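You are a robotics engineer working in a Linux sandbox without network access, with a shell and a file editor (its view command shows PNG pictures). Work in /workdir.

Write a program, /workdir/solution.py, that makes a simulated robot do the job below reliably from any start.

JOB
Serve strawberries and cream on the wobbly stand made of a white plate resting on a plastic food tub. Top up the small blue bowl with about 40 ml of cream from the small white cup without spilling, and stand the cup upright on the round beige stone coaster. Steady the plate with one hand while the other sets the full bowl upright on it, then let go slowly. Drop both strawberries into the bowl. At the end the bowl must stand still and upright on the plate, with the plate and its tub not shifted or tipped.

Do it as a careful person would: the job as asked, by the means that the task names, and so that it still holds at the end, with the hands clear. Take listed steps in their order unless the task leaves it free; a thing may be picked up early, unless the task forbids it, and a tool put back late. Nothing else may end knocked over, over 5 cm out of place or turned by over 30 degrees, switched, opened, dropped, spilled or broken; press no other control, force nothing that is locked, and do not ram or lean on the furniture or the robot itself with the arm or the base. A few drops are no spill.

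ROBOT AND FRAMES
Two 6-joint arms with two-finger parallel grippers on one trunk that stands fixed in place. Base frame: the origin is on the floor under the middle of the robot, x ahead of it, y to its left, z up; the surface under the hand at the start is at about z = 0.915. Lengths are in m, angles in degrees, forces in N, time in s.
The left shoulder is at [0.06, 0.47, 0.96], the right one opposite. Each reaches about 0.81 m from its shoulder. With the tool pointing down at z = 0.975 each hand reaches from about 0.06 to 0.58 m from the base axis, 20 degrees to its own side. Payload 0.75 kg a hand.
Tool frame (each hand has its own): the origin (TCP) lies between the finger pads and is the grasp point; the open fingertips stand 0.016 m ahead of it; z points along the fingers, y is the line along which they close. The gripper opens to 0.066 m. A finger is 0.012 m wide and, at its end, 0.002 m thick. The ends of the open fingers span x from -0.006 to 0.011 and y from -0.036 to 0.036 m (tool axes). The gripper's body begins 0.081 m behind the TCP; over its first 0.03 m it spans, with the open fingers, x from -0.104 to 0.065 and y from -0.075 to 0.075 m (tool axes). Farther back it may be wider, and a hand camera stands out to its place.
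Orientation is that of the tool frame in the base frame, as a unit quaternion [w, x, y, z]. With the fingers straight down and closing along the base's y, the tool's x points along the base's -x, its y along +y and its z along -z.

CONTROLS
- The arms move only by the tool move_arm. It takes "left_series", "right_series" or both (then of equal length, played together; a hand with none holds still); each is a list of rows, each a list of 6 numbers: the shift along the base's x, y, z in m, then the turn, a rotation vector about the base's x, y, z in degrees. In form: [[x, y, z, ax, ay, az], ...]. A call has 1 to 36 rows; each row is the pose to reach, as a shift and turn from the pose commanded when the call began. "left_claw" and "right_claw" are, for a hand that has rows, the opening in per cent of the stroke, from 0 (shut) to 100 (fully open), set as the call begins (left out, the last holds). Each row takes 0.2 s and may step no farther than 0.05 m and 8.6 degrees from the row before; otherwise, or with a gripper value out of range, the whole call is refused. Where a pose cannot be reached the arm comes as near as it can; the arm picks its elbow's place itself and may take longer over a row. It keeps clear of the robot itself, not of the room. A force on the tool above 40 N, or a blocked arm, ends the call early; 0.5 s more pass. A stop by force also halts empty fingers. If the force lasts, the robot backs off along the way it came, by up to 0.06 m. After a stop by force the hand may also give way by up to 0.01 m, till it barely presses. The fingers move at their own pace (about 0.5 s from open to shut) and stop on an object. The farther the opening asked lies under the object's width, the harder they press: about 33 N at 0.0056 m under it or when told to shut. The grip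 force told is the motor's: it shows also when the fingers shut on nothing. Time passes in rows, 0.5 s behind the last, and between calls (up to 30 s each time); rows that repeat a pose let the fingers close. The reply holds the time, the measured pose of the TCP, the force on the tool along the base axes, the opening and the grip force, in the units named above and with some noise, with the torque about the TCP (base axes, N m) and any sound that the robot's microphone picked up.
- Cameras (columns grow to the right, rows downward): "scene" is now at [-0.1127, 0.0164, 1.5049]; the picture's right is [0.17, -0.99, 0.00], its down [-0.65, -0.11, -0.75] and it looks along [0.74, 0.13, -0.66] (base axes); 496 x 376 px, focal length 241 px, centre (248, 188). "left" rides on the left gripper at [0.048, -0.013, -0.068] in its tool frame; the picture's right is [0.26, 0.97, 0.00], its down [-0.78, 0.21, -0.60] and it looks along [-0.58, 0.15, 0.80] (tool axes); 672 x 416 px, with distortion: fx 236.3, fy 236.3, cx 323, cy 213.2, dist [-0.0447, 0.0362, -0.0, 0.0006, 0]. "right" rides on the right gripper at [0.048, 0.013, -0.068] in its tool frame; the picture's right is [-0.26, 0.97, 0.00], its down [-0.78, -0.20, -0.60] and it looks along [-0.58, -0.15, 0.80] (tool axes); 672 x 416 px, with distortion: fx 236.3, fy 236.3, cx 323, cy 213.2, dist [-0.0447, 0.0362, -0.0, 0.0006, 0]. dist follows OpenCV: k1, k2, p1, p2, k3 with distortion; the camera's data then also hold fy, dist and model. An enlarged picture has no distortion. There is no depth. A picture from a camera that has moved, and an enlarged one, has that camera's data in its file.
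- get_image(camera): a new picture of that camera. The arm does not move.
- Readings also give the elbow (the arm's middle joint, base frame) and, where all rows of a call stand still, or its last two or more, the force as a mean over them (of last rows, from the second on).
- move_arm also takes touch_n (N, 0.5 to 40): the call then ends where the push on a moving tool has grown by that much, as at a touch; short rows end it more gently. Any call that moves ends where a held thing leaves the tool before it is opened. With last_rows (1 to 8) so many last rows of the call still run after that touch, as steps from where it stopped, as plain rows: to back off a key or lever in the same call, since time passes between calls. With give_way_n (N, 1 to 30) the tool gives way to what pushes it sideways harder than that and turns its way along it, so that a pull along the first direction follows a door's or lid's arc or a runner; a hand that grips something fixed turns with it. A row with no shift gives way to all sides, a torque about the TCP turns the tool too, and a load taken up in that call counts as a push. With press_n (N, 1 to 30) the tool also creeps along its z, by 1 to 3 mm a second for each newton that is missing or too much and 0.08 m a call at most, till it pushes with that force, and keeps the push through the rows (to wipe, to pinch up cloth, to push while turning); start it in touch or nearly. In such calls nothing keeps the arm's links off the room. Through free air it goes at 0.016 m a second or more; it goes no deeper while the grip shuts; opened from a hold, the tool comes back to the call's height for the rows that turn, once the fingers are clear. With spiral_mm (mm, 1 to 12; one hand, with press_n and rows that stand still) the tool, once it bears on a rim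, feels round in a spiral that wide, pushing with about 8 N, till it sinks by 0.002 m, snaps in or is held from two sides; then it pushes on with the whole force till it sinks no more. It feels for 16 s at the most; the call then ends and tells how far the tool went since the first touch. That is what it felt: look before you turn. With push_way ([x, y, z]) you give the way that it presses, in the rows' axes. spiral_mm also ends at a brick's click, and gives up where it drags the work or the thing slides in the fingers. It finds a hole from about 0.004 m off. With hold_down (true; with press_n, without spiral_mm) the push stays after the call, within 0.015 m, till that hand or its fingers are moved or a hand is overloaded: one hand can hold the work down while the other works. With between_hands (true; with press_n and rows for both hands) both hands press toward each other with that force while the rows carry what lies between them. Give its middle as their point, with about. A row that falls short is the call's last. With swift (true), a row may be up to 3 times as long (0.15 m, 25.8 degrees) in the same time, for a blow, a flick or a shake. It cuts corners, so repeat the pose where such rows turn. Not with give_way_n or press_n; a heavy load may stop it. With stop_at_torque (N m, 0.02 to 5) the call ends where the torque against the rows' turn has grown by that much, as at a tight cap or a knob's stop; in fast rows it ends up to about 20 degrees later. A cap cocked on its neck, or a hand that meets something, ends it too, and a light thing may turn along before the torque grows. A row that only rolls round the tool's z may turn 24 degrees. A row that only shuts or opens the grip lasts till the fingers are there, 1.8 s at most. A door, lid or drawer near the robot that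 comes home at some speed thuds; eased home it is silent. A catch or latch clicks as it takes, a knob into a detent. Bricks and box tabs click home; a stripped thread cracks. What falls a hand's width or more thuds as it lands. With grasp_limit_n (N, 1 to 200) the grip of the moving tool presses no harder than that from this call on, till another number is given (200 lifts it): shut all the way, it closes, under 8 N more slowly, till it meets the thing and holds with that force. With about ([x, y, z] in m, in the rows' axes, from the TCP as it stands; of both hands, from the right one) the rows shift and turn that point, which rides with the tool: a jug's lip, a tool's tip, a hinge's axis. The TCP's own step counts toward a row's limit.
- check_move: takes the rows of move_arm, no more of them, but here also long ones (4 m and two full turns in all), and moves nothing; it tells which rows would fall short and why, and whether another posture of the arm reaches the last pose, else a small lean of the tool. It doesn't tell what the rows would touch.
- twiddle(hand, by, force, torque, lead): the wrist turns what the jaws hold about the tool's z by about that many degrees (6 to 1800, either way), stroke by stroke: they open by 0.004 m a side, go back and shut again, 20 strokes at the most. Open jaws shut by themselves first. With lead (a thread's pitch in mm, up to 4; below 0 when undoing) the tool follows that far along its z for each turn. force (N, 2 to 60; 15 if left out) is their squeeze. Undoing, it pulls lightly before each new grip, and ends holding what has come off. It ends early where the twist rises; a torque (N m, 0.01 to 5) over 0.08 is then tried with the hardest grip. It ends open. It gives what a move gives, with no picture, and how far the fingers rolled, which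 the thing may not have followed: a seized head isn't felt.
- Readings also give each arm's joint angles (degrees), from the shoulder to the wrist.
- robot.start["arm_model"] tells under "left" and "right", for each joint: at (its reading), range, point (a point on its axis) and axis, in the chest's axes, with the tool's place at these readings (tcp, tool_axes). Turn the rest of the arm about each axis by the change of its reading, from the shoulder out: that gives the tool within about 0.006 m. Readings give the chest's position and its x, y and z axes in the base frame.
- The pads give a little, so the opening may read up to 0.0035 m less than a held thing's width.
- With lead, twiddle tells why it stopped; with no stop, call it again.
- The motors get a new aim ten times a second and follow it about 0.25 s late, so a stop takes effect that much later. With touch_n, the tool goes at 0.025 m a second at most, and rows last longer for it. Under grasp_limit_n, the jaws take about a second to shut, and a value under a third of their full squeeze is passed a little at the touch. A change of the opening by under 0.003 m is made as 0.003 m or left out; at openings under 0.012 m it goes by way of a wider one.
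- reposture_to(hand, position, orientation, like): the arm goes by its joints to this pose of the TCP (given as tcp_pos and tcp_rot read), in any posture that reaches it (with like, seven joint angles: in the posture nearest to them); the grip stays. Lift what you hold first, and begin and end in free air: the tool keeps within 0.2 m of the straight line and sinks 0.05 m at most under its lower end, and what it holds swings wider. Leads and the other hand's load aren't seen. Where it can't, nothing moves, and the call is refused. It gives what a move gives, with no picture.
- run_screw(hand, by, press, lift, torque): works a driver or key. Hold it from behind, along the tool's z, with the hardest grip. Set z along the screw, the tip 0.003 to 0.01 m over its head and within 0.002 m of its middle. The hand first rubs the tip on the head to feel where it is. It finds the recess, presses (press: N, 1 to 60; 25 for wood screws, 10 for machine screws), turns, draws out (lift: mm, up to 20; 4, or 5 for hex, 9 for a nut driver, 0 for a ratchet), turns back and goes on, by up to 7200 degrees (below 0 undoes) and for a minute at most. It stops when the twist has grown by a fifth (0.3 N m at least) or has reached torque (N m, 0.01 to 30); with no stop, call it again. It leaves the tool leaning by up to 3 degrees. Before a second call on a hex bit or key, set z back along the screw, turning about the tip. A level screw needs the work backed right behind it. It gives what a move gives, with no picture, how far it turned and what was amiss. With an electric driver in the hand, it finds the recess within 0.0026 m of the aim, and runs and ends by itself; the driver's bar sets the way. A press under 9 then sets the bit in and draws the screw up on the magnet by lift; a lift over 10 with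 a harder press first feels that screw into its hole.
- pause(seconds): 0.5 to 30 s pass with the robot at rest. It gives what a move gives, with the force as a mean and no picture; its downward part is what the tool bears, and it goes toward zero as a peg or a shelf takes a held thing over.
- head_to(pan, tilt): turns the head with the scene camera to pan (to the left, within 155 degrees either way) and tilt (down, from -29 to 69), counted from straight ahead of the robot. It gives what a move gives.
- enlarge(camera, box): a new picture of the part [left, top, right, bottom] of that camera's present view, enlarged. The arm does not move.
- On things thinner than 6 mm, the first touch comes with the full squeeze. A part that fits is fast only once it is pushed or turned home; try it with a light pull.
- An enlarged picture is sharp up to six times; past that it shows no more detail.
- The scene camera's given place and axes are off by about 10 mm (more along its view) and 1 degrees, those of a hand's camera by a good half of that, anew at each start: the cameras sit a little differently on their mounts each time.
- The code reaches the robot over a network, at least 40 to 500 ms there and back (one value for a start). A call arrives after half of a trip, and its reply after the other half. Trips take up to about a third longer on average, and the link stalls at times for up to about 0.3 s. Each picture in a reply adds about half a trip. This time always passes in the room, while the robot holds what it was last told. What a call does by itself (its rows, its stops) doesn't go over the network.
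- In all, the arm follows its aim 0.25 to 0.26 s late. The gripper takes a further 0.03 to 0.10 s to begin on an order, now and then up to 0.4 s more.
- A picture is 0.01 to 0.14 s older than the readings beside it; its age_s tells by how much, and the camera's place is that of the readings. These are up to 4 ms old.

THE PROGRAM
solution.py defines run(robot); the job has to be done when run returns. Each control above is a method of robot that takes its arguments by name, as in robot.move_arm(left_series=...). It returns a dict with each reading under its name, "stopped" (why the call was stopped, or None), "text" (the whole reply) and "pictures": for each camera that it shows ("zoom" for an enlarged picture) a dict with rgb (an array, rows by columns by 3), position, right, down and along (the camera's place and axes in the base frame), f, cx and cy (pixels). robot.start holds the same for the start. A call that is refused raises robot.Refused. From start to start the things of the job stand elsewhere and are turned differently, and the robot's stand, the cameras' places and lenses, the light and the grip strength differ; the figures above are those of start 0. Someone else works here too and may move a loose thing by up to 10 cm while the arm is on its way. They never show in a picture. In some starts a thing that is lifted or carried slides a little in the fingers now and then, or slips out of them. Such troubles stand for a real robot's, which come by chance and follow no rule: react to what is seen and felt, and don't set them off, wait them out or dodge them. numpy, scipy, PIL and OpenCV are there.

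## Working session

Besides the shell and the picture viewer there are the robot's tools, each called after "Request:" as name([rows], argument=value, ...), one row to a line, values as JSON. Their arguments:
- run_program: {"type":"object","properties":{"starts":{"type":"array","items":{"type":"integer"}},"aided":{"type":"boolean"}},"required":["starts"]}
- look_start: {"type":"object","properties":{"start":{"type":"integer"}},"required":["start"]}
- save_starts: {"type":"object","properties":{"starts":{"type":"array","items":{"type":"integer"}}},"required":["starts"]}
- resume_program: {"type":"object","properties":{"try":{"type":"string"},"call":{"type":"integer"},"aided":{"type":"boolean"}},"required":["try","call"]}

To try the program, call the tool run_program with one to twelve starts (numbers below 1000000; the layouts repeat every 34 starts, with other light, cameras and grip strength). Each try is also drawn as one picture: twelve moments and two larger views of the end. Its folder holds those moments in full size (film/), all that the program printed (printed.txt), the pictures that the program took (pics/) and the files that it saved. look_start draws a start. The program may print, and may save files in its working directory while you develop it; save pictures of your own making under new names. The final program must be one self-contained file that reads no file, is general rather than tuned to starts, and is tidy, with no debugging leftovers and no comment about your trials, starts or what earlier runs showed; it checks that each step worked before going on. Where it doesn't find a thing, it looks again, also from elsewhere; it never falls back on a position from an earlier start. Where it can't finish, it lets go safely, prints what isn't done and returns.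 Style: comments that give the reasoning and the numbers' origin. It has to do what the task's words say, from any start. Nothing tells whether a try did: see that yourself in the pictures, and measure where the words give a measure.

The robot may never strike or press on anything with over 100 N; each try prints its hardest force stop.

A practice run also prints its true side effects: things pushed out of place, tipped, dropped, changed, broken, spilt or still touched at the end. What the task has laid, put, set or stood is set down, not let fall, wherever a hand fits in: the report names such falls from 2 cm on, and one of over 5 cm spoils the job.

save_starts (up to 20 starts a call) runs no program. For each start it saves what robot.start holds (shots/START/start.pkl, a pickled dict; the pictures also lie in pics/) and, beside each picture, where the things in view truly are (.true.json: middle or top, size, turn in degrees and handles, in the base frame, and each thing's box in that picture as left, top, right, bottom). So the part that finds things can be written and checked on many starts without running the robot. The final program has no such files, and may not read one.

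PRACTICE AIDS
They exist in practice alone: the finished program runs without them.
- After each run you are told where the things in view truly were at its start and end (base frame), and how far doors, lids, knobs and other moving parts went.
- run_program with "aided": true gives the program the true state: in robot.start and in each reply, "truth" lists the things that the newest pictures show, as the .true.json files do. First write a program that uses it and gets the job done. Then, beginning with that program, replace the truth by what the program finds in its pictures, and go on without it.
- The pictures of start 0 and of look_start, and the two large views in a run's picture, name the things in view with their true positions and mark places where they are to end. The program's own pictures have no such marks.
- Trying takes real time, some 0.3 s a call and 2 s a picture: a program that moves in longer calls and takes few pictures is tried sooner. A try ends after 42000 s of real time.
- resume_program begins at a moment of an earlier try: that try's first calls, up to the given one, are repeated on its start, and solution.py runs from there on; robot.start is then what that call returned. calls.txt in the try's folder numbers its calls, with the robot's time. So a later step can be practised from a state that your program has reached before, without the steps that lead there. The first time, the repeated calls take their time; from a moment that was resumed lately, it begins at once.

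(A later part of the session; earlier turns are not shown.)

```bash
cd /workdir && cat dev/p1_geom.py dev/p4_map.py
```

```text
"""Serve strawberries and cream on a plate that rests on a food tub.

The head camera maps the counter. A planner with a ball model of the arms picks
grasps and paths that clear what was seen, above all the television beside the
cup. The hands lie some millimetres and degrees from where they are read, so
every approach is steered by fitting the thing's outline in the hand's camera.
The cream is measured by how far its level rises in the bowl.

Lengths are in metres; angles are in radians unless a name says otherwise.
"""
import contextlib
import copy

import cv2
import numpy as np
from scipy import ndimage
from scipy.interpolate import interp1d
from scipy.spatial.transform import Rotation, Slerp

X, Y, Z = 0, 1, 2
UP = np.array([0.0, 0.0, 1.0])
rad = np.radians
COUNTER = 0.915  # height of the work surface, from the job's description


class Trouble(Exception):
    """A step did not work out; the message says what was seen or felt."""


# ---------------------------------------------------------------- geometry

def turn(axis, angle):
    """Rotation matrices about a base axis, for any array of angles."""
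    angle = np.asarray(angle, float)
    i, j = (axis + 1) % 3, (axis + 2) % 3
    m = np.zeros(angle.shape + (3, 3))
    m[..., axis, axis] = 1
    m[..., i, i] = m[..., j, j] = np.cos(angle)
    m[..., j, i] = np.sin(angle)
    m[..., i, j] = -np.sin(angle)
    return m


def spin(vector):
    return Rotation.from_rotvec(vector).as_matrix()


def spin_between(start, end):
    """Rotation vector, in base axes, that takes one orientation to another."""
    return Rotation.from_matrix(end @ flip(start)).as_rotvec()


def gaps(tcps, rots):
    """The distances and the angles between successive poses."""
    return np.linalg.norm(np.diff(tcps, axis=0), axis=1), np.linalg.norm(spin_between(rots[:-1], rots[1:]), axis=1)


def apply(rot, vector):
    return (rot @ np.asarray(vector, float)[..., None])[..., 0]


def flip(rot):
    return np.swapaxes(rot, -1, -2)


def heading(azimuth):
    return turn(Z, azimuth)[..., X]


def bearing(vector):
    return np.arctan2(vector[..., Y], vector[..., X])


def apart(a, b):
    """Distance as seen from above."""
    return np.linalg.norm((a - b)[..., :2], axis=-1)


def aim(azimuth, pitch, roll=0.0):
    """Tool orientation: fingers toward the azimuth, pitched below level."""
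    return turn(Z, azimuth) @ turn(Y, np.pi / 2 + pitch) @ turn(Z, roll)


def eased(count):
    """Fractions of a move that starts and ends gently, so cream won't slosh."""
    return (1 - np.cos(np.pi * np.arange(1, count + 1) / count)) / 2


# -------------------------------------------------------------- kinematics

# Link lengths as in robot.start["arm_model"]. The joints here are waist,
# shoulder, elbow, forearm roll, wrist bend and wrist roll, none mirrored.
SHOULDER = {"left": np.array([0.06, 0.47, 0.96]), "right": np.array([0.06, -0.47, 0.96])}
UPPER_ARM, FOREARM, HAND = 0.3058, 0.300, 0.1997
KINK = rad(11.23)  # the elbow sits this far ahead of the upper arm's line
# Inside the joint ranges. The wrist is also kept from unbent, where small turns of the
# tool need large ones of the joints, and the elbow from straight: the joints' friction
# reads as up to 22 N / sin(bend), which reaches the 40 N stop under 45 degrees.
Q_LOW = rad([-110, -95, 31, -165, 10, -160])
Q_HIGH = rad([110, 70, 170, 165, 127, 160])
Q_MARGIN = rad([8, 8, 15, 8, 8, 8])
STROKE = 0.066
TIP = 0.016  # the fingertips stand this far ahead of the TCP


def forward(shoulder, q):
    """Elbow, TCP and tool orientation for any array of joint angles."""
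    q = np.moveaxis(np.asarray(q), -1, 0)
    waist = turn(Z, q[0])
    elbow = shoulder + UPPER_ARM * (waist @ turn(Y, q[1] + KINK))[..., Z]
    forearm = waist @ turn(Y, q[1] + q[2])
    rot = forearm @ turn(Z, q[3]) @ turn(Y, q[4]) @ turn(Z, q[5])
    return elbow, elbow + FOREARM * forearm[..., Z] + HAND * rot[..., Z], rot


def inverse(shoulder, tcp, rot):
    """Joint angles, elbow up; a pose out of reach gets a straight elbow."""
    wrist = tcp - HAND * rot[..., Z] - shoulder
    square = np.sum(wrist ** 2, -1)
    bend = np.arccos(np.clip((square - UPPER_ARM ** 2 - FOREARM ** 2) / (2 * UPPER_ARM * FOREARM), -1, 1))
    lean = (np.arctan2(apart(wrist, 0), wrist[..., Z])
            - np.arctan2(FOREARM * np.sin(bend), UPPER_ARM + FOREARM * np.cos(bend)))
    m = flip(turn(Z, bearing(wrist)) @ turn(Y, lean + bend)) @ rot
    return np.stack([bearing(wrist), lean - KINK, bend + KINK, bearing(m[..., Z]),
                     np.arccos(np.clip(m[..., Z, Z], -1, 1)), np.arctan2(m[..., Z, Y], -m[..., Z, X])], -1)


def hand_balls(side, opening):
    """Balls (x, y, z, radius) in the tool frame that cover the hand.

    Sizes follow the robot's description and pictures of the gripper. The
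    first TIP_BALLS are the finger ends, which go close to things on purpose.
    """
    finger = [(0.003, 0.001, 0.011, 0.006), (0.003, 0.003, -0.004, 0.009), (0.001, 0.007, -0.022, 0.014),
              (-0.012, 0.012, -0.045, 0.016), (0.012, 0.012, -0.045, 0.016),
              (-0.014, 0.014, -0.066, 0.018), (0.014, 0.014, -0.066, 0.018)]
    fingers = [(x, sign * (opening / 2 + y), z, r) for x, y, z, r in finger for sign in (-1, 1)]
    rail = [(x, y, -0.088, 0.021) for x in (-0.012, 0.012) for y in np.linspace(-0.054, 0.054, 5)]
    cameras = [(0.048, -0.013 if side == "left" else 0.013, -0.068, 0.016),
               (-0.08, 0, -0.1, 0.031), (-0.045, 0, -0.11, 0.022)]
    wrist = [(0, 0, -0.12, 0.032), (0, 0, -0.16, 0.035), (0, 0, -0.2, 0.038)]
    return np.array(fingers + rail + cameras + wrist)


TIP_BALLS = 6
# Fraction of the way along the link, and radius.
FOREARM_BALLS = np.array([(0, 0.06), (0.15, 0.045), (0.3, 0.03), (0.42, 0.028), (0.54, 0.028),
                          (0.66, 0.036), (0.78, 0.04), (0.89, 0.04)])
UPPER_ARM_BALLS = np.array([(0.3, 0.05), (0.55, 0.05), (0.8, 0.05)])


def arm_balls(shoulder, q, hand):
    """Centres and radii, in the base frame, of the hand's and links' balls."""
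    elbow, tcp, rot = forward(shoulder, q)
    elbow, wrist = elbow[..., None, :], (tcp - HAND * rot[..., Z])[..., None, :]
    centres = np.concatenate([tcp[..., None, :] + hand[:, :3] @ flip(rot),
                              elbow + (wrist - elbow) * FOREARM_BALLS[:, :1],
                              shoulder + (elbow - shoulder) * UPPER_ARM_BALLS[:, :1]], -2)
    return centres, np.concatenate([hand[:, 3], FOREARM_BALLS[:, 1], UPPER_ARM_BALLS[:, 1]])


# ---------------------------------------------------------------- planning
# An obstacle is a function that gives, for balls, the gap to it as a multiple
# of the margin wanted there: 1 is just enough "room", 0 is touching.

def block(origin, low, high, margin):
    middle, half = np.add(low, high) / 2, np.subtract(high, low) / 2

    def room(centres, radii):
        out = np.abs(centres - origin - middle) - half
        return (np.linalg.norm(np.maximum(out, 0), axis=-1) + np.minimum(out.max(-1), 0) - radii) / margin
    return room


def post(foot, radius, height, margin):
    def room(centres, radii):
        side = apart(centres, foot) - radius
        above = np.abs(centres[..., Z] - foot[Z] - height / 2) - height / 2
        inside = np.minimum(np.maximum(side, above), 0)
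        return (np.hypot(np.maximum(side, 0), np.maximum(above, 0)) + inside - radii) / margin
    return room


def ball_cluster(others, other_radii, margin):
    def room(centres, radii):
        square = np.sum(centres ** 2, -1)[..., None] - 2 * centres @ others.T + np.sum(others ** 2, -1)
        return ((np.sqrt(np.maximum(square, 0)) - other_radii).min(-1) - radii) / margin
    return room


def counter_top(margin):
    return lambda centres, radii: (centres[..., Z] - radii - COUNTER) / margin


def sparing(obstacle, count=TIP_BALLS):
    """The same obstacle, but free to the hand's first balls."""
    return lambda centres, radii: obstacle(centres[..., count:, :], radii[count:])


def rooms(shoulder, q, hand, obstacles):
    """Room to each obstacle and, last, to the joint limits."""
    centres, radii = arm_balls(shoulder, q, hand)
    joints = (np.minimum(q - Q_LOW, Q_HIGH - q) / Q_MARGIN).min(-1)
    return np.stack([obstacle(centres, radii).min(-1) for obstacle in obstacles] + [joints], -1)


def merit(room):
    """Zero where all margins are kept with half as much again to spare."""
    return -np.sum(np.maximum(1.5 - room, 0) ** 2 + 8 * np.maximum(0.9 - room, 0) ** 2, -1)


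LEAST_ROOM = 0.4  # less than this is within the errors of map and arm


def plan(shoulder, start, goal, spread, joints_of, hand, obstacles):
    """A smooth path from start to goal, as a function of the fraction done.

    The path is a cubic curve through whatever space joints_of maps to joint
    angles. Its two bulges are searched by the cross-entropy method.
    """
    def curve(bulges, t):
        t = t[:, None]
        return (start + (goal - start) * t + 3 * t * (1 - t) ** 2 * bulges[..., :1, :]
                + 3 * t ** 2 * (1 - t) * bulges[..., 1:, :])

    random = np.random.default_rng(0)
    for widening in (1, 2, 3):
        mean, width = np.zeros((2, len(start))), np.tile(spread, (2, 1)) * widening
        best = mean
        for _ in range(9):
            tries = np.concatenate([best[None], random.normal(mean, width, (24 * widening + 16,) + mean.shape)])
            q = joints_of(curve(tries, np.linspace(0, 1, 24)))
            steps = np.diff(q, axis=1)
            cost = (np.sum(steps ** 2 * [2, 2, 2, 0.5, 0.5, 0.3], axis=(1, 2))
                    - merit(rooms(shoulder, q, hand, obstacles)).mean(1))
            elite = tries[np.argsort(cost)[:8]]
            best, mean, width = elite[0], elite.mean(0), 0.35 * width + 0.7 * elite.std(0)
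        q = joints_of(curve(best, np.linspace(0, 1, 80)))
        room = rooms(shoulder, q, hand, obstacles)
        # A path can't have more room than its own ends have.
        needed = np.minimum(LEAST_ROOM, np.minimum(room[0], room[-1]) - 0.15)
        if np.all(room >= needed) and np.abs(np.diff(q, axis=0)).max() < rad(12):
            return lambda t: joints_of(curve(best, t))
    raise Trouble("there is no free way for the arm")


# --------------------------------------------------------------------- map

# Pan and tilt in degrees: first the view of the whole counter, then others.
HEAD_POSES = [(-8, 42), (-26, 46), (14, 46), (-8, 33)]
BERRIES = 2
MOVED = 0.006  # the head finds a thing again within a third of this


class Item:
    """A thing on the map: where its foot was last seen, and whether that is taken to hold."""

    def __init__(self, shape, floor=None):
        self.shape, self.name = shape, shape.name
        self.floor = floor  # how far above its foot other things stand on it
        self.foot, self.sure = None, False

    @property
    def model(self):
        return self.shape.at(self.foot)

    @property
    def top(self):
        return self.foot + UP * self.shape.height

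    @property
    def seat(self):
        return self.foot + UP * self.floor

    def bears(self, foot, within):
        return foot is not None and abs(foot[Z] - self.seat[Z]) < 0.002 and apart(foot, self.foot) < within


class Scene:
    """Where the things stand, as the head camera sees them."""

    def __init__(self, head, arms):
        self.head, self.arms = head, arms
        self.plate, self.coaster = Item(PLATE, PLATE_FLOOR), Item(COASTER, COASTER.height)
        self.bowl, self.cup = Item(BOWL), Item(CUP)
        self.berries = [Item(BERRY) for _ in range(BERRIES)]  # those that are not in the bowl yet
        self.television = None
        self.levelled = False

    def items(self):
        """The things that are not in a hand."""
        held = [arm.load.item for arm in self.arms if arm.load]
        return [item for item in (self.plate, self.coaster, self.bowl, self.cup, *self.berries) if item not in held]

    def standing(self, but=None):
        return [item for item in self.items() if item.foot is not None and item is not but]

    def obstacles(self, arm, target=None, leeway=0.0, over_counter=0.014):
        """What the arm must clear; the fingertips may come close to the target and to what it stands on.

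        The margins cover the map's error and the arm's sag; leeway adds to them.
        """
        def about(item, obstacle):
            under_target = target and item.floor and item.bears(target.foot, item.shape.radius)
            return sparing(obstacle) if item is target or under_target else obstacle

        counter = counter_top(over_counter + leeway)
        found = [sparing(counter) if target else counter]
        for item in self.standing():
            lift = PLATE_FLOOR if item is self.plate else 0  # the plate's rim overhangs
            found.append(about(item, post(item.foot + UP * lift, item.shape.radius, item.shape.height - lift,
                                          0.012 + leeway)))
        if self.plate.foot is not None:
            found.append(about(self.plate, post(self.plate.foot - UP * TUB_HEIGHT, TUB_RADIUS, TUB_HEIGHT,
                                                0.012 + leeway)))
        if self.television is not None:
            found += television_blocks(self.television, leeway)
        return found + [ball_cluster(*other.balls(), 0.03 + leeway) for other in self.arms if other is not arm]

    def hide(self, view, item, foot):
        """Mark what other things hide of an item at this foot."""
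        for other in self.standing(but=item):
            if abs(other.top[Z] - foot[Z] - item.shape.height) > 0.015 and view.eye[Z] > other.top[Z]:
                in_front = other.top[Z] > foot[Z] + item.shape.height
            else:
                in_front = apart(view.eye, other.foot) < apart(view.eye, foot)
            if in_front and other is not self.coaster:
                view.cover(other.shape.surface(other.foot), 0.002)

    def fit(self, eye, item, guess, leeway):
        """Fit the item's outline near a guess, in an enlarged picture; the fit gives its shift."""
        model = item.shape.at(guess)
        view = eye.look(model, leeway)
        self.hide(view, item, guess)
        search = leeway * view.focal / view.depth(guess)
        if item is self.plate and not self.levelled:
            # The plate's known size and height tell how the head camera is truly tilted, and how high.
            fit = Fit(lambda x: view.moved(x[2:] - [*x[:2], 0, 0, 0, 0], view.eye), model, np.zeros(8),
                      spread(0.05, 0.05, *[0.01] * 3, *[rad(1)] * 3), search, PLATE.rough, tries=4)
            self.levelled = fit.holds(0.75, 0.7)
            self.head.error += (fit.mean[2:].reshape(2, 3) @ view.axes.T).ravel() * self.levelled
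            return fit
        return fit_standing(view, model, search, item.shape.rough)

    def measure(self, eye, item, guess, leeway):
        fit = self.fit(eye, item, guess, leeway)
        return guess + [*fit.mean[:2], 0] if fit.holds(0.65, 0.4) and fit.score > 0.13 * fit.seen else None

    def seek(self, eye, item, near=None, within=np.inf):
        """Search one camera's whole view for the item: on the plate, on the coaster, on the counter."""
        whole, others = eye.look(), self.standing(but=item)
        bearers = [other for other in others if other.floor and not item.floor]
        for other in others:
            if not other.floor:
                whole.cover(other.shape.surface(other.foot), 0.001)
        for bearer in (*bearers, None):
            if bearer is None and self.plate in others:
                whole.cover(PLATE.surface(self.plate.foot), 0.001)
            height = bearer.seat[Z] if bearer else COUNTER + TUB_HEIGHT * (item is self.plate)
            for guess in candidates(whole, item.shape, height):
                if bearer and not bearer.bears(guess, bearer.shape.radius - 0.01):
                    continue
                if near is None or apart(guess, near) < within:
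                    foot = self.measure(eye, item, guess, 0.022)
                    if foot is not None and all(other.floor or apart(foot, other.foot) > 0.02 for other in others):
                        return foot
        return None

    def locate(self, item):
        """Make sure of the item's place: where it was, else anywhere, with the head turned several ways."""
        self.head.turn_to(HEAD_POSES[0])
        foot = None if item.foot is None else self.measure(self.head, item, item.foot, 0.012)
        for angles in HEAD_POSES:
            if foot is None:
                self.head.turn_to(angles)
                foot = self.seek(self.head, item)
        self.head.turn_to(HEAD_POSES[0])
        item.sure = foot is not None
        if item.sure:
            item.foot = foot

    def review(self, spot):
        """Look whether a thing near a spot has been moved; what an arm hides counts as unmoved."""
        for item in self.standing():
            if apart(item.foot, spot) < 0.2:
                foot = self.measure(self.head, item, item.foot, 0.012)
                if foot is None:
                    foot = self.seek(self.head, item, item.foot, 0.13)
                if foot is not None and apart(foot, item.foot) > MOVED:
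                    item.foot = foot
                    raise Trouble(f"the {item.name} has been moved")

    def find_television(self):
        for angles in HEAD_POSES:
            self.head.turn_to(angles)
            corner = television_corner(self.head.look())
            if corner is not None:
                view = self.head.look(television_edges(corner), 0.04)
                fit = fit_standing(view, television_edges(corner), 0.03 * view.focal / view.depth(corner))
                self.television = corner + [*fit.mean[:2], 0] if fit.holds(0.5) else corner
                break
        self.head.turn_to(HEAD_POSES[0])

    def portrait(self, item):
        """The head's enlarged picture of an item, placed to match its outline; None where it hardly shows."""
        fit = self.fit(self.head, item, item.foot, 0.008)
        return fit.view_of(fit.mean) if fit.holds(0.7, 0.6) else None

    def sight(self, arm, item, may_hide=False):
        """Correct the hand's place on the map by what its camera shows of the item; gives that picture.

        With may_hide, it is no trouble if the item is missed where the load has to hide it.
        """
        if arm.landmark is not item:
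            # The map errs from thing to thing, the more the farther they are apart.
            off = 0.003 + 0.025 * apart(item.foot, arm.looked_at)
            arm.doubt = arm.doubt + spread(off, off, 0.002, *[0] * 6)
        arm.landmark, arm.looked_at = item, item.foot
        leeway = 0.005 + 1.8 * arm.uncertainty(item.top)
        view = arm.look(item.model, leeway)
        self.hide(view, item, item.foot)
        if arm.load:
            view.cover(arm.load.item.shape.surface(*arm.load_pose()), 0.002)
        fit = Fit(lambda error: arm.mounted(view, error), item.model, arm.error, arm.doubt,
                  leeway * view.focal / np.linalg.norm(item.top - view.eye), item.shape.rough, tries=8)
        # Glossy sides mirror the counter and show no edge. The less is seen, the more of it must agree.
        support = np.interp(fit.seen, [0.1, 0.25, 0.6, 1], [0.75, 0.6, 0.6, 0.5])
        if not fit.holds(support, 0.1) or fit.surprise > 18:  # so far off, the item is likelier to have moved
            if may_hide and fit.expected < 0.2:
                return view
            raise Trouble(f"the {arm.side} camera does not show the {item.name} where it was")
        arm.error, arm.doubt = fit.mean, fit.cov + DRIFT / 20
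        return fit.view_of(fit.mean)
```

```bash
cd /workdir && cat dev/t34.py; cat dev/inject.py; cat dev/wrap.py | head -150
```

```text
import re,glob,sys
for f in sorted(sum([glob.glob(f'runs/{r}_start*/log.txt') for r in sys.argv[1:]],[])):
    L=open(f).read().split('\n'); i=0
    for i,l in enumerate(L):
        m=re.search(r'== set_down right (\w*)',l)
        if not m: continue
        seq=[];tr=[];after=[]
        for k,l2 in enumerate(L[i+1:i+200]):
            n=re.search(r'line r to \[([^\]]*)\].*miss \[([^\]]*)\]',l2)
            if n: seq.append((float(n[1].split()[2]),float(n[2].split()[2])))
            if 'fit_load' in l2 or 'sight_' in l2: seq=[]
            t=re.search(r'truth (meal bowl|toothpick cup) \[([^\]]*)\] tilt (\d+)',l2)
            if t: tr.append((float(t[2].split()[2]),int(t[3])))
            if 'grip r' in l2 or 'TROUBLE' in l2: break
        if 'TROUBLE' in l2 or not seq: continue
        z0=seq[-1][0]
        print(f[5:-8],f'{m[1]:8s}',' '.join(f'{a-z0:.0f}:{b:+.1f}' for a,b in seq),'| truth',[t[0] for t in tr[-3:]])

# ---- DEV ONLY: forces the recovery paths that runs have not used yet ----
_I = dict(todo=set())
_PLANS = {(0.2215, -0.6883, 1.1762, 0.3005, 0.4705, 1.1583): ['detour'], (0.2056, -0.6984, 1.2, 0.3006, 0.4705, 1.1583): ['blind_head', 'early_drop'], (0.2088, -0.6949, 1.1746, 0.3004, 0.47, 1.1784): ['stuck_cup'], (0.2528, -0.6589, 1.175, 0.3011, 0.4704, 1.1783): ['stuck_bowl'], (0.2967, -0.1932, 1.1824, 0.3004, 0.4699, 1.1785): ['on_plate'], (0.2462, -0.66, 1.1833, 0.2647, 0.1201, 1.1815): ['swivel_bowl']}
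def _inj_setup(job):
    st = job.robot.start; sig = np.r_[st['right_tcp_pos'], st['left_tcp_pos']]
    _I['todo'] = set(sum([v for k, v in _PLANS.items() if np.abs(sig - k).sum() < 0.003], []))
    log('INJECT plan', sorted(_I['todo'])); print('INJECT', sorted(_I['todo']))
def _once(key):
    if key in _I['todo']:
        _I['todo'].discard(key); log('INJECT', key); return True
def _in(name):
    f = sys._getframe(1)
    while f:
        if f.f_code.co_name == name: return f
        f = f.f_back
_clasp, _hold, _portrait, _check, _sight, _send = Arm.clasp, Arm.hold, Scene.portrait, Arm.check_load, Scene.sight, Arm.send
def clasp(self, limit, seconds):
    # a grasp that is higher than the program believes stands in for a slide
    _I['up'] = 0.013 if _in('take_cup') and _once('cup_high') else 0.009 if _in('take_bowl') and _once('bowl_high') else 0
    if _I['up']: self.reach(self.tcp + UP * _I['up'], self.rot, CREEP)
    _clasp(self, limit, seconds)
def hold(self, item, azimuth):
    _hold(self, item, azimuth)
    if _I['up']:
        self.load.foot = self.load.foot + UP * _I['up'] @ self.rot; self.load.first_depth = self.load.depth
def portrait(self, item):
    return None if 'blind_head' in _I['todo'] else _portrait(self, item)
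def sight(self, arm, item, **k):
    if _in('drop_berry') and arm.load and arm.tcp[Z] < self.bowl.top[Z] + 0.04 and _once('early_drop'):
        arm.grip(0.045, limit=3); arm.grip(0, limit=3, seconds=3)
    if _in('drop_berry') and arm.load and 'on_plate' in _I['todo'] and _once('on_plate'):
        back = self.plate.foot + 0.064 * heading(bearing(arm.shoulder - self.plate.foot) - rad(50)) + UP * 0.10
        t, r = arm.tcp, arm.rot
        arm.reach(back - arm.rot @ PAD, r, CLOSE); arm.grip(0.045, limit=3); arm.grip(0, limit=3, seconds=3); arm.reach(t, r, CLOSE)
    if 'give_up_cup' in _I['todo'] and _in('pour') or 'give_up_bowl' in _I['todo'] and _in('set_down') and item is self.plate:
        raise Trouble('injected')
    return _sight(self, arm, item, **k)
def send(self, joints, learn=True):
    if len(joints) == 34 and sys._getframe(1).f_code.co_name == 'pour' and _once('stop_in_pour'):
        _send(self, joints[:11], learn); self.sync(); raise Trouble('injected stop')
    _send(self, joints, learn)
Arm.clasp, Arm.hold, Scene.portrait, Scene.sight, Arm.send = clasp, hold, portrait, sight, send
_wrap(Job, 'survey', before=lambda s, a: _inj_setup(s))
_rate_coaster, _set_down = Job.rate_coaster, Job.set_down
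def rate_coaster(self, load):
    return -50 if sys._getframe(1).f_code.co_name == 'put_cup_on_coaster' and _once('detour') else _rate_coaster(self, load)
def set_down(self, arm, *a):
    if 'stuck_' + arm.load.item.name in _I['todo']: raise Trouble('injected')
    return _set_down(self, arm, *a)
Job.rate_coaster, Job.set_down = rate_coaster, set_down
_clasp2, _hold2 = Arm.clasp, Arm.hold
def clasp2(self, limit, seconds):
    # a grasp that is turned about the closing axis stands in for a swivel
    _I['sw'] = _in('take_bowl') and _once('swivel_bowl')
    if _I['sw']:
        _I['pose'] = self.tcp, self.rot; r = self.rot @ turn(Y, rad(18)); self.reach(self.tcp + self.rot @ PAD - r @ PAD, r, CLOSE)
    _clasp2(self, limit, seconds)
def hold2(self, item, azimuth):
    foot = item.foot; _hold2(self, item, azimuth)
    if _I['sw']:
        t, r = _I['pose']; self.load = Load(type('I', (), dict(foot=foot, shape=item.shape)), (foot - t) @ r, r.T @ turn(Z, azimuth)); self.load.item = item
Arm.clasp, Arm.hold = clasp2, hold2


# ======================= DEV ONLY =======================
import sys, time, pickle, traceback
np.set_printoptions(precision=1, suppress=True, linewidth=220)
_S = dict(n=0, t=0.0, truth={}, calls=0, t0=time.time())
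_LOG = open('log.txt', 'w')
def log(*a):
    print(f"[{_S['t']:6.1f} c{_S['calls']}]", *a, file=_LOG, flush=True)
def _overlay(fit, label):
    v = fit.view_of(fit.mean); im = np.ascontiguousarray(v.rgb.copy()); m = v.covered > 0
    im[m] = (im[m] * 0.7).astype(np.uint8) + np.uint8([0, 0, 60])
    c, p, px0, n = trace(fit.view_of(fit.prior), fit.model)
    for u in px0[::3]:
        if np.all(np.abs(u) < 5000): cv2.circle(im, tuple(int(round(x)) for x in u), 1, (255, 255, 0), -1)
    c, p, px, n = trace(v, fit.model)
    if len(p) and hasattr(fit, 'fine'):
        d, f = nearest_edges(v, c, px, n, fit.fine, fit.per_mm); good = (f > 0) & (np.abs(d) < .7 * fit.fine)
        for u, g in zip(px, good):
            if np.all(np.abs(u) < 5000): cv2.circle(im, tuple(int(round(x)) for x in u), 1, (0, 255, 0) if g else (255, 0, 255), -1)
    cv2.putText(im, f'{label} {fit.support:.2f} {fit.seen:.2f}', (5, im.shape[0] - 8), 0, .6, (255, 255, 0), 2)
    return im
_fit_init = Fit.__init__
def _fit(self, *a, **k):
    _fit_init(self, *a, **k)
    f = sys._getframe(1)
    while f.f_code.co_name in ('fit_standing', 'fit', 'measure', 'new'): f = f.f_back
    it = f.f_locals.get('item'); label = f.f_code.co_name + ('_' + it.name[:5] if it is not None else '')
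    _S['n'] += 1
    cv2.imwrite(f"f{_S['n']:03d}_{label}.jpg", _overlay(self, label)[..., ::-1], [1, 88])
    x = self.mean - self.prior
    log(f"  f{_S['n']:03d} {label} sup {self.support:.2f} seen {self.seen:.2f} exp {self.expected:.2f} score {self.score:.2f}/{self.score_unmoved:.2f} chi {x @ self.prior_info @ x:.0f} d", x[:3] * 1000, np.degrees(x[3:]) if len(x) > 3 else '')
Fit.__init__ = _fit
def _wrap(cls, name, after=None, before=None):
    old = getattr(cls, name)
    def new(self, *a, **k):
        if before: before(self, a)
        try:
            r = old(self, *a, **k)
        except Trouble as e:
            if not hasattr(e, 'told'): log('TROUBLE in', name, e); e.told = True
            raise
        if after: after(self, a, r)
        return r
    setattr(cls, name, new)
def _ang(r): return np.degrees([bearing(r[:, Z]), -np.arcsin(np.clip(r[Z, Z], -1, 1))]).round()
def _keep(job, name):
    arms = [{k: v for k, v in vars(a).items() if k not in ('robot', 'stated', 'camera', 'load', 'landmark')} for a in job.arms]
    sc = job.scene; items = [sc.plate, sc.coaster, sc.bowl, sc.cup, *sc.berries]
    for d, a in zip(arms, job.arms):
        d['cams'] = [c and (c.eye, c.axes) for c in (a.stated, a.camera)]
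        d['ld'] = a.load and (items.index(a.load.item), a.load.foot, a.load.rot)
    st = dict(arms=arms, feet=[(i.foot, i.sure) for i in items], tv=sc.television, head=job.head.error, job={k: getattr(job, k) for k in ('first_level', 'level', 'to_keep', 'poured', 'steadying')})
    pickle.dump(st, open(f"state_c{_S['calls']}_{name}.pkl", 'wb'))
def _step(s, a, n):
    log('==', n, *[getattr(x, 'name', getattr(x, 'side', '')) for x in a], f"(real {time.time() - _S['t0']:.0f})")
    if n in ('make_room_to_pour', 'pour', 'stand_cup', 'serve_bowl', 'take_bowl', 'add_berry', 'inspect', 'top_up_bowl'): _keep(s, n)
for _n in [n for n, f in vars(Job).items() if callable(f) and not isinstance(f, staticmethod) and not n.startswith(('_', 'choose', 'rate', 'give_up', 'berry_grasps', 'look_into', 'cup_grasps', 'needs', 'glance', 'drops', 'free', 'clear', 'is_', 'missing', 'steepest', 'pick', 'travel', 'withdraw', 'find', 'attempt'))]:
    _wrap(Job, _n, before=lambda s, a, n=_n: _step(s, a, n))
_wrap(Job, 'pick', after=lambda s, a, r: log(f'    pick merit {a[0][r]:.2f}'))
_wrap(Job, 'look_into', after=lambda s, a, r: log('    look_into', a[0].name, r))
_wrap(Job, 'read_level', after=lambda s, a, r: log(f'    LEVEL {a[0].name} {r * 1000:.2f}'))
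_wrap(Arm, 'line', after=lambda s, a, r: log(f'    line {s.side[0]} to', a[0] * 1000, _ang(a[1]), 'miss', (s.tcp - a[0]) * 1000, np.degrees(spin_between(a[1], s.rot))))
_wrap(Arm, 'travel', after=lambda s, a, r: log(f'    travel {s.side[0]} to', a[0] * 1000, _ang(a[1]), 'q', np.degrees(s.joints).round(), 'miss', (s.tcp - a[0]) * 1000, 'learnt', np.degrees(s.learnt[:, 1:3]).round(1).tolist()))
_wrap(Arm, 'grip', after=lambda s, a, r: log(f'    grip {s.side[0]} {a[0]:.4f} ->', s.opening, _S['last'][s.side + '_grasp_force'], 'tcp', s.tcp * 1000))
_wrap(Scene, 'sight', after=lambda s, a, r: log(f'    {a[0].side[0]} error', a[0].error[:3] * 1000, np.degrees(a[0].error[3:]), 'tcp', a[0].tcp * 1000, _ang(a[0].rot)))
_wrap(Arm, 'check_load', after=lambda s, a, r: log('    load', s.opening, f'slid {s.load.slid * 1000:.1f} firm {s.load.firm}', s.load.foot * 1000, 'foot', s.load_pose()[0] * 1000, 'axis', np.degrees(s.load_pose()[1][:2, Z])))
def _near(foot, key):
    c = [np.array(v) for k, v in _S['truth'].items() if key in k[0]]
    return (foot - min(c, key=lambda p: apart(p, foot)))[:2] * 1000 if c and foot is not None else ''
_wrap(Scene, 'locate', after=lambda s, a, r: log('    located', a[0].name, a[0].sure, None if a[0].foot is None else a[0].foot * 1000, 'vs truth', _near(a[0].foot, a[0].name)))
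_wrap(Scene, 'find_television', after=lambda s, a, r: log('    tv', None if s.television is None else (s.television - s.plate.foot)[:2] * 1000, 'head', s.head.error[:3] * 1000, np.degrees(s.head.error[3:])))
class _Robot:
    def __init__(self, robot):
        self._r = robot; self.start = robot.start; self.Refused = robot.Refused; self._note(robot.start)
    def _note(self, r):
        _S['t'] = r.get('time', _S['t'])
        if 'left_grasp_force' in r: _S['last'] = r
        seen = {}
        for t in r.get('truth') or []:
            k = (t['name'], seen.get(t['name'], 0)); seen[t['name']] = k[1] + 1
            old = _S['truth'].get(k); _S['truth'][k] = t['centre']
            twin = 'strawberry' in k[0] and any('strawberry' in q[0] and q != k and np.abs(np.subtract(v, t['centre'])).max() < .0006 for q, v in _S.get('old', {}).items())
            if old is not None and k[0] != 'lid' and not twin and (np.abs(np.subtract(old, t['centre'])).max() > 0.0006 or _S.get(k) != t.get('tilt')): log('      truth', k[0], np.array(t['centre']) * 1000, 'tilt', t.get('tilt'))
            _S[k] = t.get('tilt')
            if 'strawberry' in k[0]: _S.setdefault('old', {})[k] = t['centre']
        for side in ('left', 'right'):
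            f = np.linalg.norm(r.get(side + '_wrist_force', 0)); q = r.get(side + '_joint angles')
            if q and abs(f - _S.get(side, 0)) > 3 and f > 31: log(f'      force {side[0]} {f:.0f}', np.array(r[side + '_wrist_force']), 'q', np.array(q)[[1, 3, 5]])
            if q: _S[side] = f
        if r.get('stopped'): log('STOPPED', r['stopped'], [(r[s + '_gripper_width'], r[s + '_grasp_force']) for s in ('left', 'right')])
        for line in r.get('text', '').split('\n'):
            if 'sound' in line.lower() or 'thud' in line.lower(): log('SOUND', line)
    def __getattr__(self, name):
        def call(*a, **k):
            try:
                r = getattr(self._r, name)(*a, **k)
            except self.Refused as e:
                _S['calls'] += 1; log('REFUSED', name, e); raise
            _S['calls'] += 1; self._note(r); return r
        return call
_run = run
def run(robot):
    try:
        _run(_Robot(robot))
    except Exception:
        log(traceback.format_exc()); print(traceback.format_exc()[-600:])
    log('real time', round(time.time() - _S['t0']), 'cpu', round(time.process_time()))
```

```bash
cd /workdir && python3 dev/t34.py 019 022 017 | cut -c1-220; tail -30 runs/022_start5/log.txt | cut -c1-200
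```

```text
017_start11 coaster  10:+0.2 6:+1.2 4:+0.4 2:+2.4 0:+4.3 | truth [947.0, 947.0, 947.0]
017_start11 plate    10:-4.2 10:+1.2 6:-0.6 4:+1.3 2:+3.1 0:+4.8 | truth [1014.0, 1013.0, 1013.0]
017_start12 coaster  10:+0.2 6:-0.1 4:-0.2 2:+1.8 0:+3.6 | truth [949.0, 947.0, 947.0]
017_start12 plate    10:-2.8 10:-1.8 6:+1.4 4:+1.2 2:+3.1 0:+5.1 | truth [1013.0, 1013.0, 1013.0]
017_start13 coaster  10:-4.2 10:-2.1 10:+0.2 6:-0.6 4:+1.9 2:+1.5 0:+3.6 | truth [949.0, 949.0, 947.0]
017_start13 plate    10:-0.3 6:+0.1 4:+1.4 2:+2.7 0:+4.8 | truth [1014.0, 1013.0, 1013.0]
017_start14 coaster  10:+0.2 6:+1.7 4:+0.9 2:+2.0 0:+3.7 | truth [948.0, 947.0, 947.0]
017_start14 plate    10:-1.1 6:-0.0 4:+1.6 2:+2.9 0:+4.8 | truth [1013.0, 1013.0, 1013.0]
017_start25 coaster  12:-0.2 8:-0.4 6:-1.1 4:+2.6 2:+2.8 0:+4.6 | truth [949.0, 947.0, 947.0]
017_start25 plate    12:-0.8 8:+0.4 6:+0.1 4:+0.9 2:+2.9 0:+4.8 | truth [1014.0, 1014.0, 1013.0]
017_start3 coaster  10:+1.1 6:-1.8 4:+0.1 2:+2.5 0:+3.9 | truth [947.0, 947.0, 947.0]
017_start3 plate    8:-1.6 4:+0.4 2:+1.5 0:+3.6 | truth [1016.0, 1014.0, 1013.0]
017_start4 coaster  12:-0.4 8:-0.7 6:-0.7 4:+1.2 2:+3.4 0:+5.1 | truth [947.0, 947.0, 947.0]
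017_start4 plate    10:+2.2 10:-3.4 10:-1.9 10:+0.2 6:+1.4 4:+3.3 2:+2.8 0:+4.5 | truth [1014.0, 1014.0, 1013.0]
017_start40 coaster  12:-0.6 8:-0.8 6:+0.6 4:+1.7 2:+3.3 0:+5.2 | truth [947.0, 947.0, 947.0]
017_start40 plate    14:-0.2 10:+1.5 8:+1.8 6:+0.6 4:+1.3 2:+3.3 0:+5.3 | truth [1014.0, 1014.0, 1013.0]
017_start5          26:+0.4 12:-0.9 8:+0.0 6:-0.6 4:+0.1 2:+2.0 0:+4.1 | truth [946.0, 946.0, 945.0]
017_start5 coaster  10:-2.1 10:-0.3 6:+0.9 4:+0.6 2:+2.8 0:+4.5 | truth [947.0, 947.0, 947.0]
017_start5 plate    10:-1.9 10:+0.2 6:-1.2 4:+0.6 2:+2.5 0:+4.0 | truth [1014.0, 1013.0, 1013.0]
017_start8 coaster  12:+0.6 8:+0.3 6:-0.0 4:+1.2 2:+3.2 0:+4.9 | truth [947.0, 947.0, 947.0]
017_start8 plate    4:+0.6 0:+4.0 | truth [1019.0, 1019.0, 1013.0]
017_start9 coaster  10:-1.0 6:-0.8 4:+0.2 2:+2.3 0:+3.9 | truth [948.0, 948.0, 947.0]
017_start9 plate    12:-0.2 8:-2.1 6:-0.3 4:+1.8 2:+3.3 0:+4.8 | truth [1014.0, 1014.0, 1013.0]
019_start15 coaster  12:-0.2 8:-1.7 6:+0.0 4:+1.6 2:+3.3 0:+5.3 | truth []
019_start15 plate    8:-3.4 8:-3.2 8:+0.9 4:+0.5 2:+2.6 0:+4.2 | truth []
019_start18 coaster  12:-0.4 8:-1.1 6:-0.4 4:+1.5 2:+3.4 0:+5.4 | truth []
019_start18 plate    10:+3.1 10:-3.0 10:+0.2 6:-1.5 4:+3.4 2:+2.3 0:+4.1 | truth []
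019_start19 coaster  10:+1.3 6:-1.1 4:+0.2 2:+2.2 0:+4.2 | truth []
019_start19 plate    8:-3.2 8:-2.6 8:-1.3 4:+0.5 2:+2.5 0:+3.6 | truth []
019_start22 coaster  10:-0.2 6:-1.1 4:-0.3 2:+1.8 0:+4.1 | truth []
019_start22 plate    10:-0.2 6:+0.1 4:+1.4 2:+3.1 0:+3.6 | truth []
019_start23 coaster  10:+0.8 6:-0.6 4:-0.0 2:+1.9 0:+3.9 | truth []
019_start23 plate    12:-0.7 8:-0.2 6:+0.0 4:+1.0 2:+2.8 0:+4.8 | truth []
019_start26 coaster  12:-1.3 8:+1.0 6:+1.1 4:+0.7 2:+2.7 0:+4.6 | truth []
019_start26 plate    12:+1.4 8:+0.5 6:+1.0 4:+1.4 2:+3.4 0:+5.3 | truth []
019_start28 coaster  10:-0.6 6:-1.6 4:+0.4 2:+2.0 0:+3.9 | truth []
019_start28 plate    10:+2.1 10:+1.0 6:+0.7 4:+0.4 2:+2.0 0:+3.7 | truth []
019_start29 coaster  10:-0.2 6:-1.0 4:+0.2 2:+2.0 0:+3.5 | truth []
019_start29 plate    10:-0.7 6:+2.0 4:+2.6 2:+2.9 0:+4.8 | truth []
019_start31 coaster  10:+0.3 6:-1.6 4:+0.0 2:+1.9 0:+4.0 | truth []
019_start31 plate    10:-1.6 6:-0.0 4:+1.1 2:+2.9 0:+4.7 | truth []
019_start32 coaster  12:+1.2 8:-0.9 6:+0.2 4:+1.7 2:+3.5 0:+5.4 | truth []
019_start32 plate    10:+1.5 6:+0.1 4:+0.5 2:+2.5 0:+4.5 | truth []
019_start34 coaster  10:-0.0 6:+0.3 4:+0.6 2:+2.6 0:+4.3 | truth []
019_start34 plate    10:+0.4 10:-0.8 6:-0.2 4:+1.6 2:+3.5 0:+5.6 | truth []
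019_start35 coaster  10:-0.5 6:+0.2 4:+0.9 2:+2.3 0:+3.8 | truth []
019_start35 plate    8:-0.7 4:+0.1 2:+2.2 0:+3.7 | truth []
022_start11 coaster  10:-2.5 10:-1.3 6:+1.8 4:+1.0 2:+3.1 0:+3.6 | truth [950.0, 948.0, 947.0]
022_start11 plate    10:-0.4 6:-0.2 4:+2.2 2:+2.7 0:+4.5 | truth [1014.0, 1014.0, 1013.0]
022_start12 coaster  12:+0.1 8:+0.5 6:+0.4 4:+0.9 2:+2.8 0:+4.7 | truth [948.0, 947.0, 947.0]
022_start13 coaster  10:-0.9 6:+1.3 4:-0.0 2:+1.8 0:+4.0 | truth [947.0, 947.0, 947.0]
022_start13          12:-0.5 8:+0.2 6:-0.2 4:+1.4 2:+3.2 0:+5.1 | truth [945.0, 945.0, 945.0]
022_start13 plate    10:-1.4 6:+0.3 4:+1.6 2:+3.1 0:+4.0 | truth [1014.0, 1014.0, 1013.0]
022_start2          14:+0.8 10:-1.6 8:-0.7 6:+1.0 4:+0.9 2:+2.7 0:+4.6 | truth [940.0, 940.0, 940.0]
022_start2 coaster  12:-1.0 12:-0.7 8:-0.3 6:-0.2 4:+1.9 2:+3.3 0:+5.0 | truth [948.0, 948.0, 947.0]
022_start2 plate    12:+0.4 8:-1.7 6:-0.6 4:+0.4 2:+2.5 0:+4.3 | truth [1014.0, 1013.0, 1013.0]
022_start3 coaster  10:+0.2 6:+1.8 4:+3.5 2:+3.3 0:+5.1 | truth [950.0, 947.0, 947.0]
022_start3          12:+0.1 8:-1.0 6:-0.5 4:+0.1 2:+1.7 0:+3.7 | truth [948.0, 946.0, 945.0]
022_start3 plate    10:-2.4 10:+1.0 6:-1.1 4:+1.2 2:+2.5 0:+4.4 | truth [1014.0, 1014.0, 1013.0]
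022_start30 coaster  10:+0.0 6:-2.0 4:+0.4 2:+1.9 0:+4.3 | truth [947.0, 947.0, 947.0]
022_start30 plate    10:-3.4 10:-1.9 6:+0.3 4:+1.7 2:+3.1 0:+5.1 | truth [1013.0, 1013.0, 1013.0]
022_start33          16:-0.1 12:+0.5 10:-0.3 8:-0.4 6:+0.5 4:+1.0 2:+3.0 0:+4.8 | truth [941.0, 940.0, 940.0]
022_start33 coaster  12:+0.4 8:-1.2 6:+1.1 4:+1.4 2:+3.4 0:+5.5 | truth [947.0, 947.0, 947.0]
022_start33 plate    12:-0.4 8:-1.1 6:+1.2 4:+1.3 2:+2.9 0:+4.7 | truth [1013.0, 1013.0, 1013.0]
022_start4 coaster  12:-1.0 8:+1.2 6:+0.4 4:+2.0 2:+3.4 0:+4.9 | truth [948.0, 948.0, 947.0]
022_start4 plate    12:+0.5 8:-2.0 6:-0.1 4:+0.9 2:+3.0 0:+4.2 | truth [1014.0, 1013.0, 1013.0]
022_start5          12:+0.6 8:-0.9 6:-0.7 4:+1.3 2:+3.3 0:+5.2 | truth [946.0, 946.0, 945.0]
022_start6 coaster  12:-1.7 12:-0.6 8:-0.7 6:+0.9 4:+1.6 2:+2.6 0:+4.6 | truth [948.0, 947.0, 947.0]
022_start6 plate    14:-0.7 10:+0.7 8:+1.3 6:-0.5 4:+1.5 2:+2.5 0:+4.5 | truth [1014.0, 1013.0, 1013.0]
[ 260.7 c183]       truth toothpick cup [ 382. -140. 1268.] tilt 2
[ 260.7 c183]     travel r to [ 409.5 -134.9 1275.7] [74. 37.] q [ 32.   1.  61.  33.  76. -38.] miss [ 0.3 -0.1 -2.4] learnt [[-0.3, -0.2], [0.1, -0.4]]
[ 260.7 c184]   f096 locate_plate sup 0.88 seen 1.00 exp 1.00 score 0.33/0.33 chi 0 d [ 0.2 -0.1 -0.2] 
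[ 260.7 c184]     located plate True [535.5 -86.3 978. ] vs truth [25.5  3.7]
[ 260.7 c185]   f097 locate_coast sup 0.85 seen 0.74 exp 0.72 score 0.21/0.21 chi 0 d [0.1 0.  1.2] 
[ 260.7 c185]     located coaster True [ 699.9 -215.7  915. ] vs truth [29.9  4.3]
[ 260.7 c186]   f098 locate_bowl sup 0.92 seen 1.00 exp 1.00 score 0.35/0.35 chi 0 d [ 0.2 -0.2  0.2] 
[ 260.7 c186]     located bowl True [ 516.5 -246.4  915. ] vs truth [28.5  3.6]
[ 260.7 c187]       truth toothpick cup [ 382. -140. 1269.] tilt 2
[ 260.7 c187]   f099 locate_straw sup 0.89 seen 1.00 exp 1.00 score 0.34/0.34 chi 0 d [ 0.  -0.  -0.7] 
[ 260.7 c187]     located strawberry True [529.1 156.1 915. ] vs truth [29.1  6.1]
[ 260.7 c188]   f100 locate_straw sup 0.91 seen 1.00 exp 1.00 score 0.35/0.35 chi 0 d [ 0.   0.  -0.6] 
[ 260.7 c188]     located strawberry True [498.1 277.2 915. ] vs truth [28.1  7.2]
[ 260.7 c188] == release_plate (real 1063)
[ 260.7 c188] == tuck left (real 1063)
[ 260.7 c188] == put_aside right (real 1063)
[ 260.7 c188] TROUBLE in put_aside injected
[ 264.6 c189]       truth toothpick cup [ 382. -140. 1272.] tilt 2
[ 264.6 c189]     line r to [ 409.8 -135.  1277.3] [74. 38.] miss [ 0.8  0.  -0.1] [-0.3  0.1 -0. ]
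[ 266.2 c190]       truth toothpick cup [ 379. -141. 1274.] tilt 2
[ 266.2 c190]     line r to [ 409.8 -135.  1275.3] [74. 38.] miss [-2.7 -0.5  3.7] [ 0.  -0.3  0. ]
[ 267.7 c191]       truth toothpick cup [ 40. 218.  91.] tilt 60
[ 267.7 c191] SOUND heard: thud, thud, thud, thud
[ 267.7 c191]     grip r 0.0599 -> 0.0598 0.2 tcp [ 407.7 -136.4 1279.1]
[ 269.3 c192]       truth toothpick cup [-849.  574.   30.] tilt 75
[ 269.3 c192] SOUND heard: thud
[ 269.3 c192]     grip r 0.0660 -> 0.0658 0.1 tcp [ 408.2 -136.8 1279.1]
[ 274.2 c193]       truth toothpick cup [-861.  602.   27.] tilt 94
[ 279.2 c194]     line r to [ 392.3 -189.9 1321.8] [73. 38.] miss [-1.1 -0.3  1.6] [ 0.2 -0.1 -0.1]
[ 279.2 c194] real time 1200 cpu 27
```

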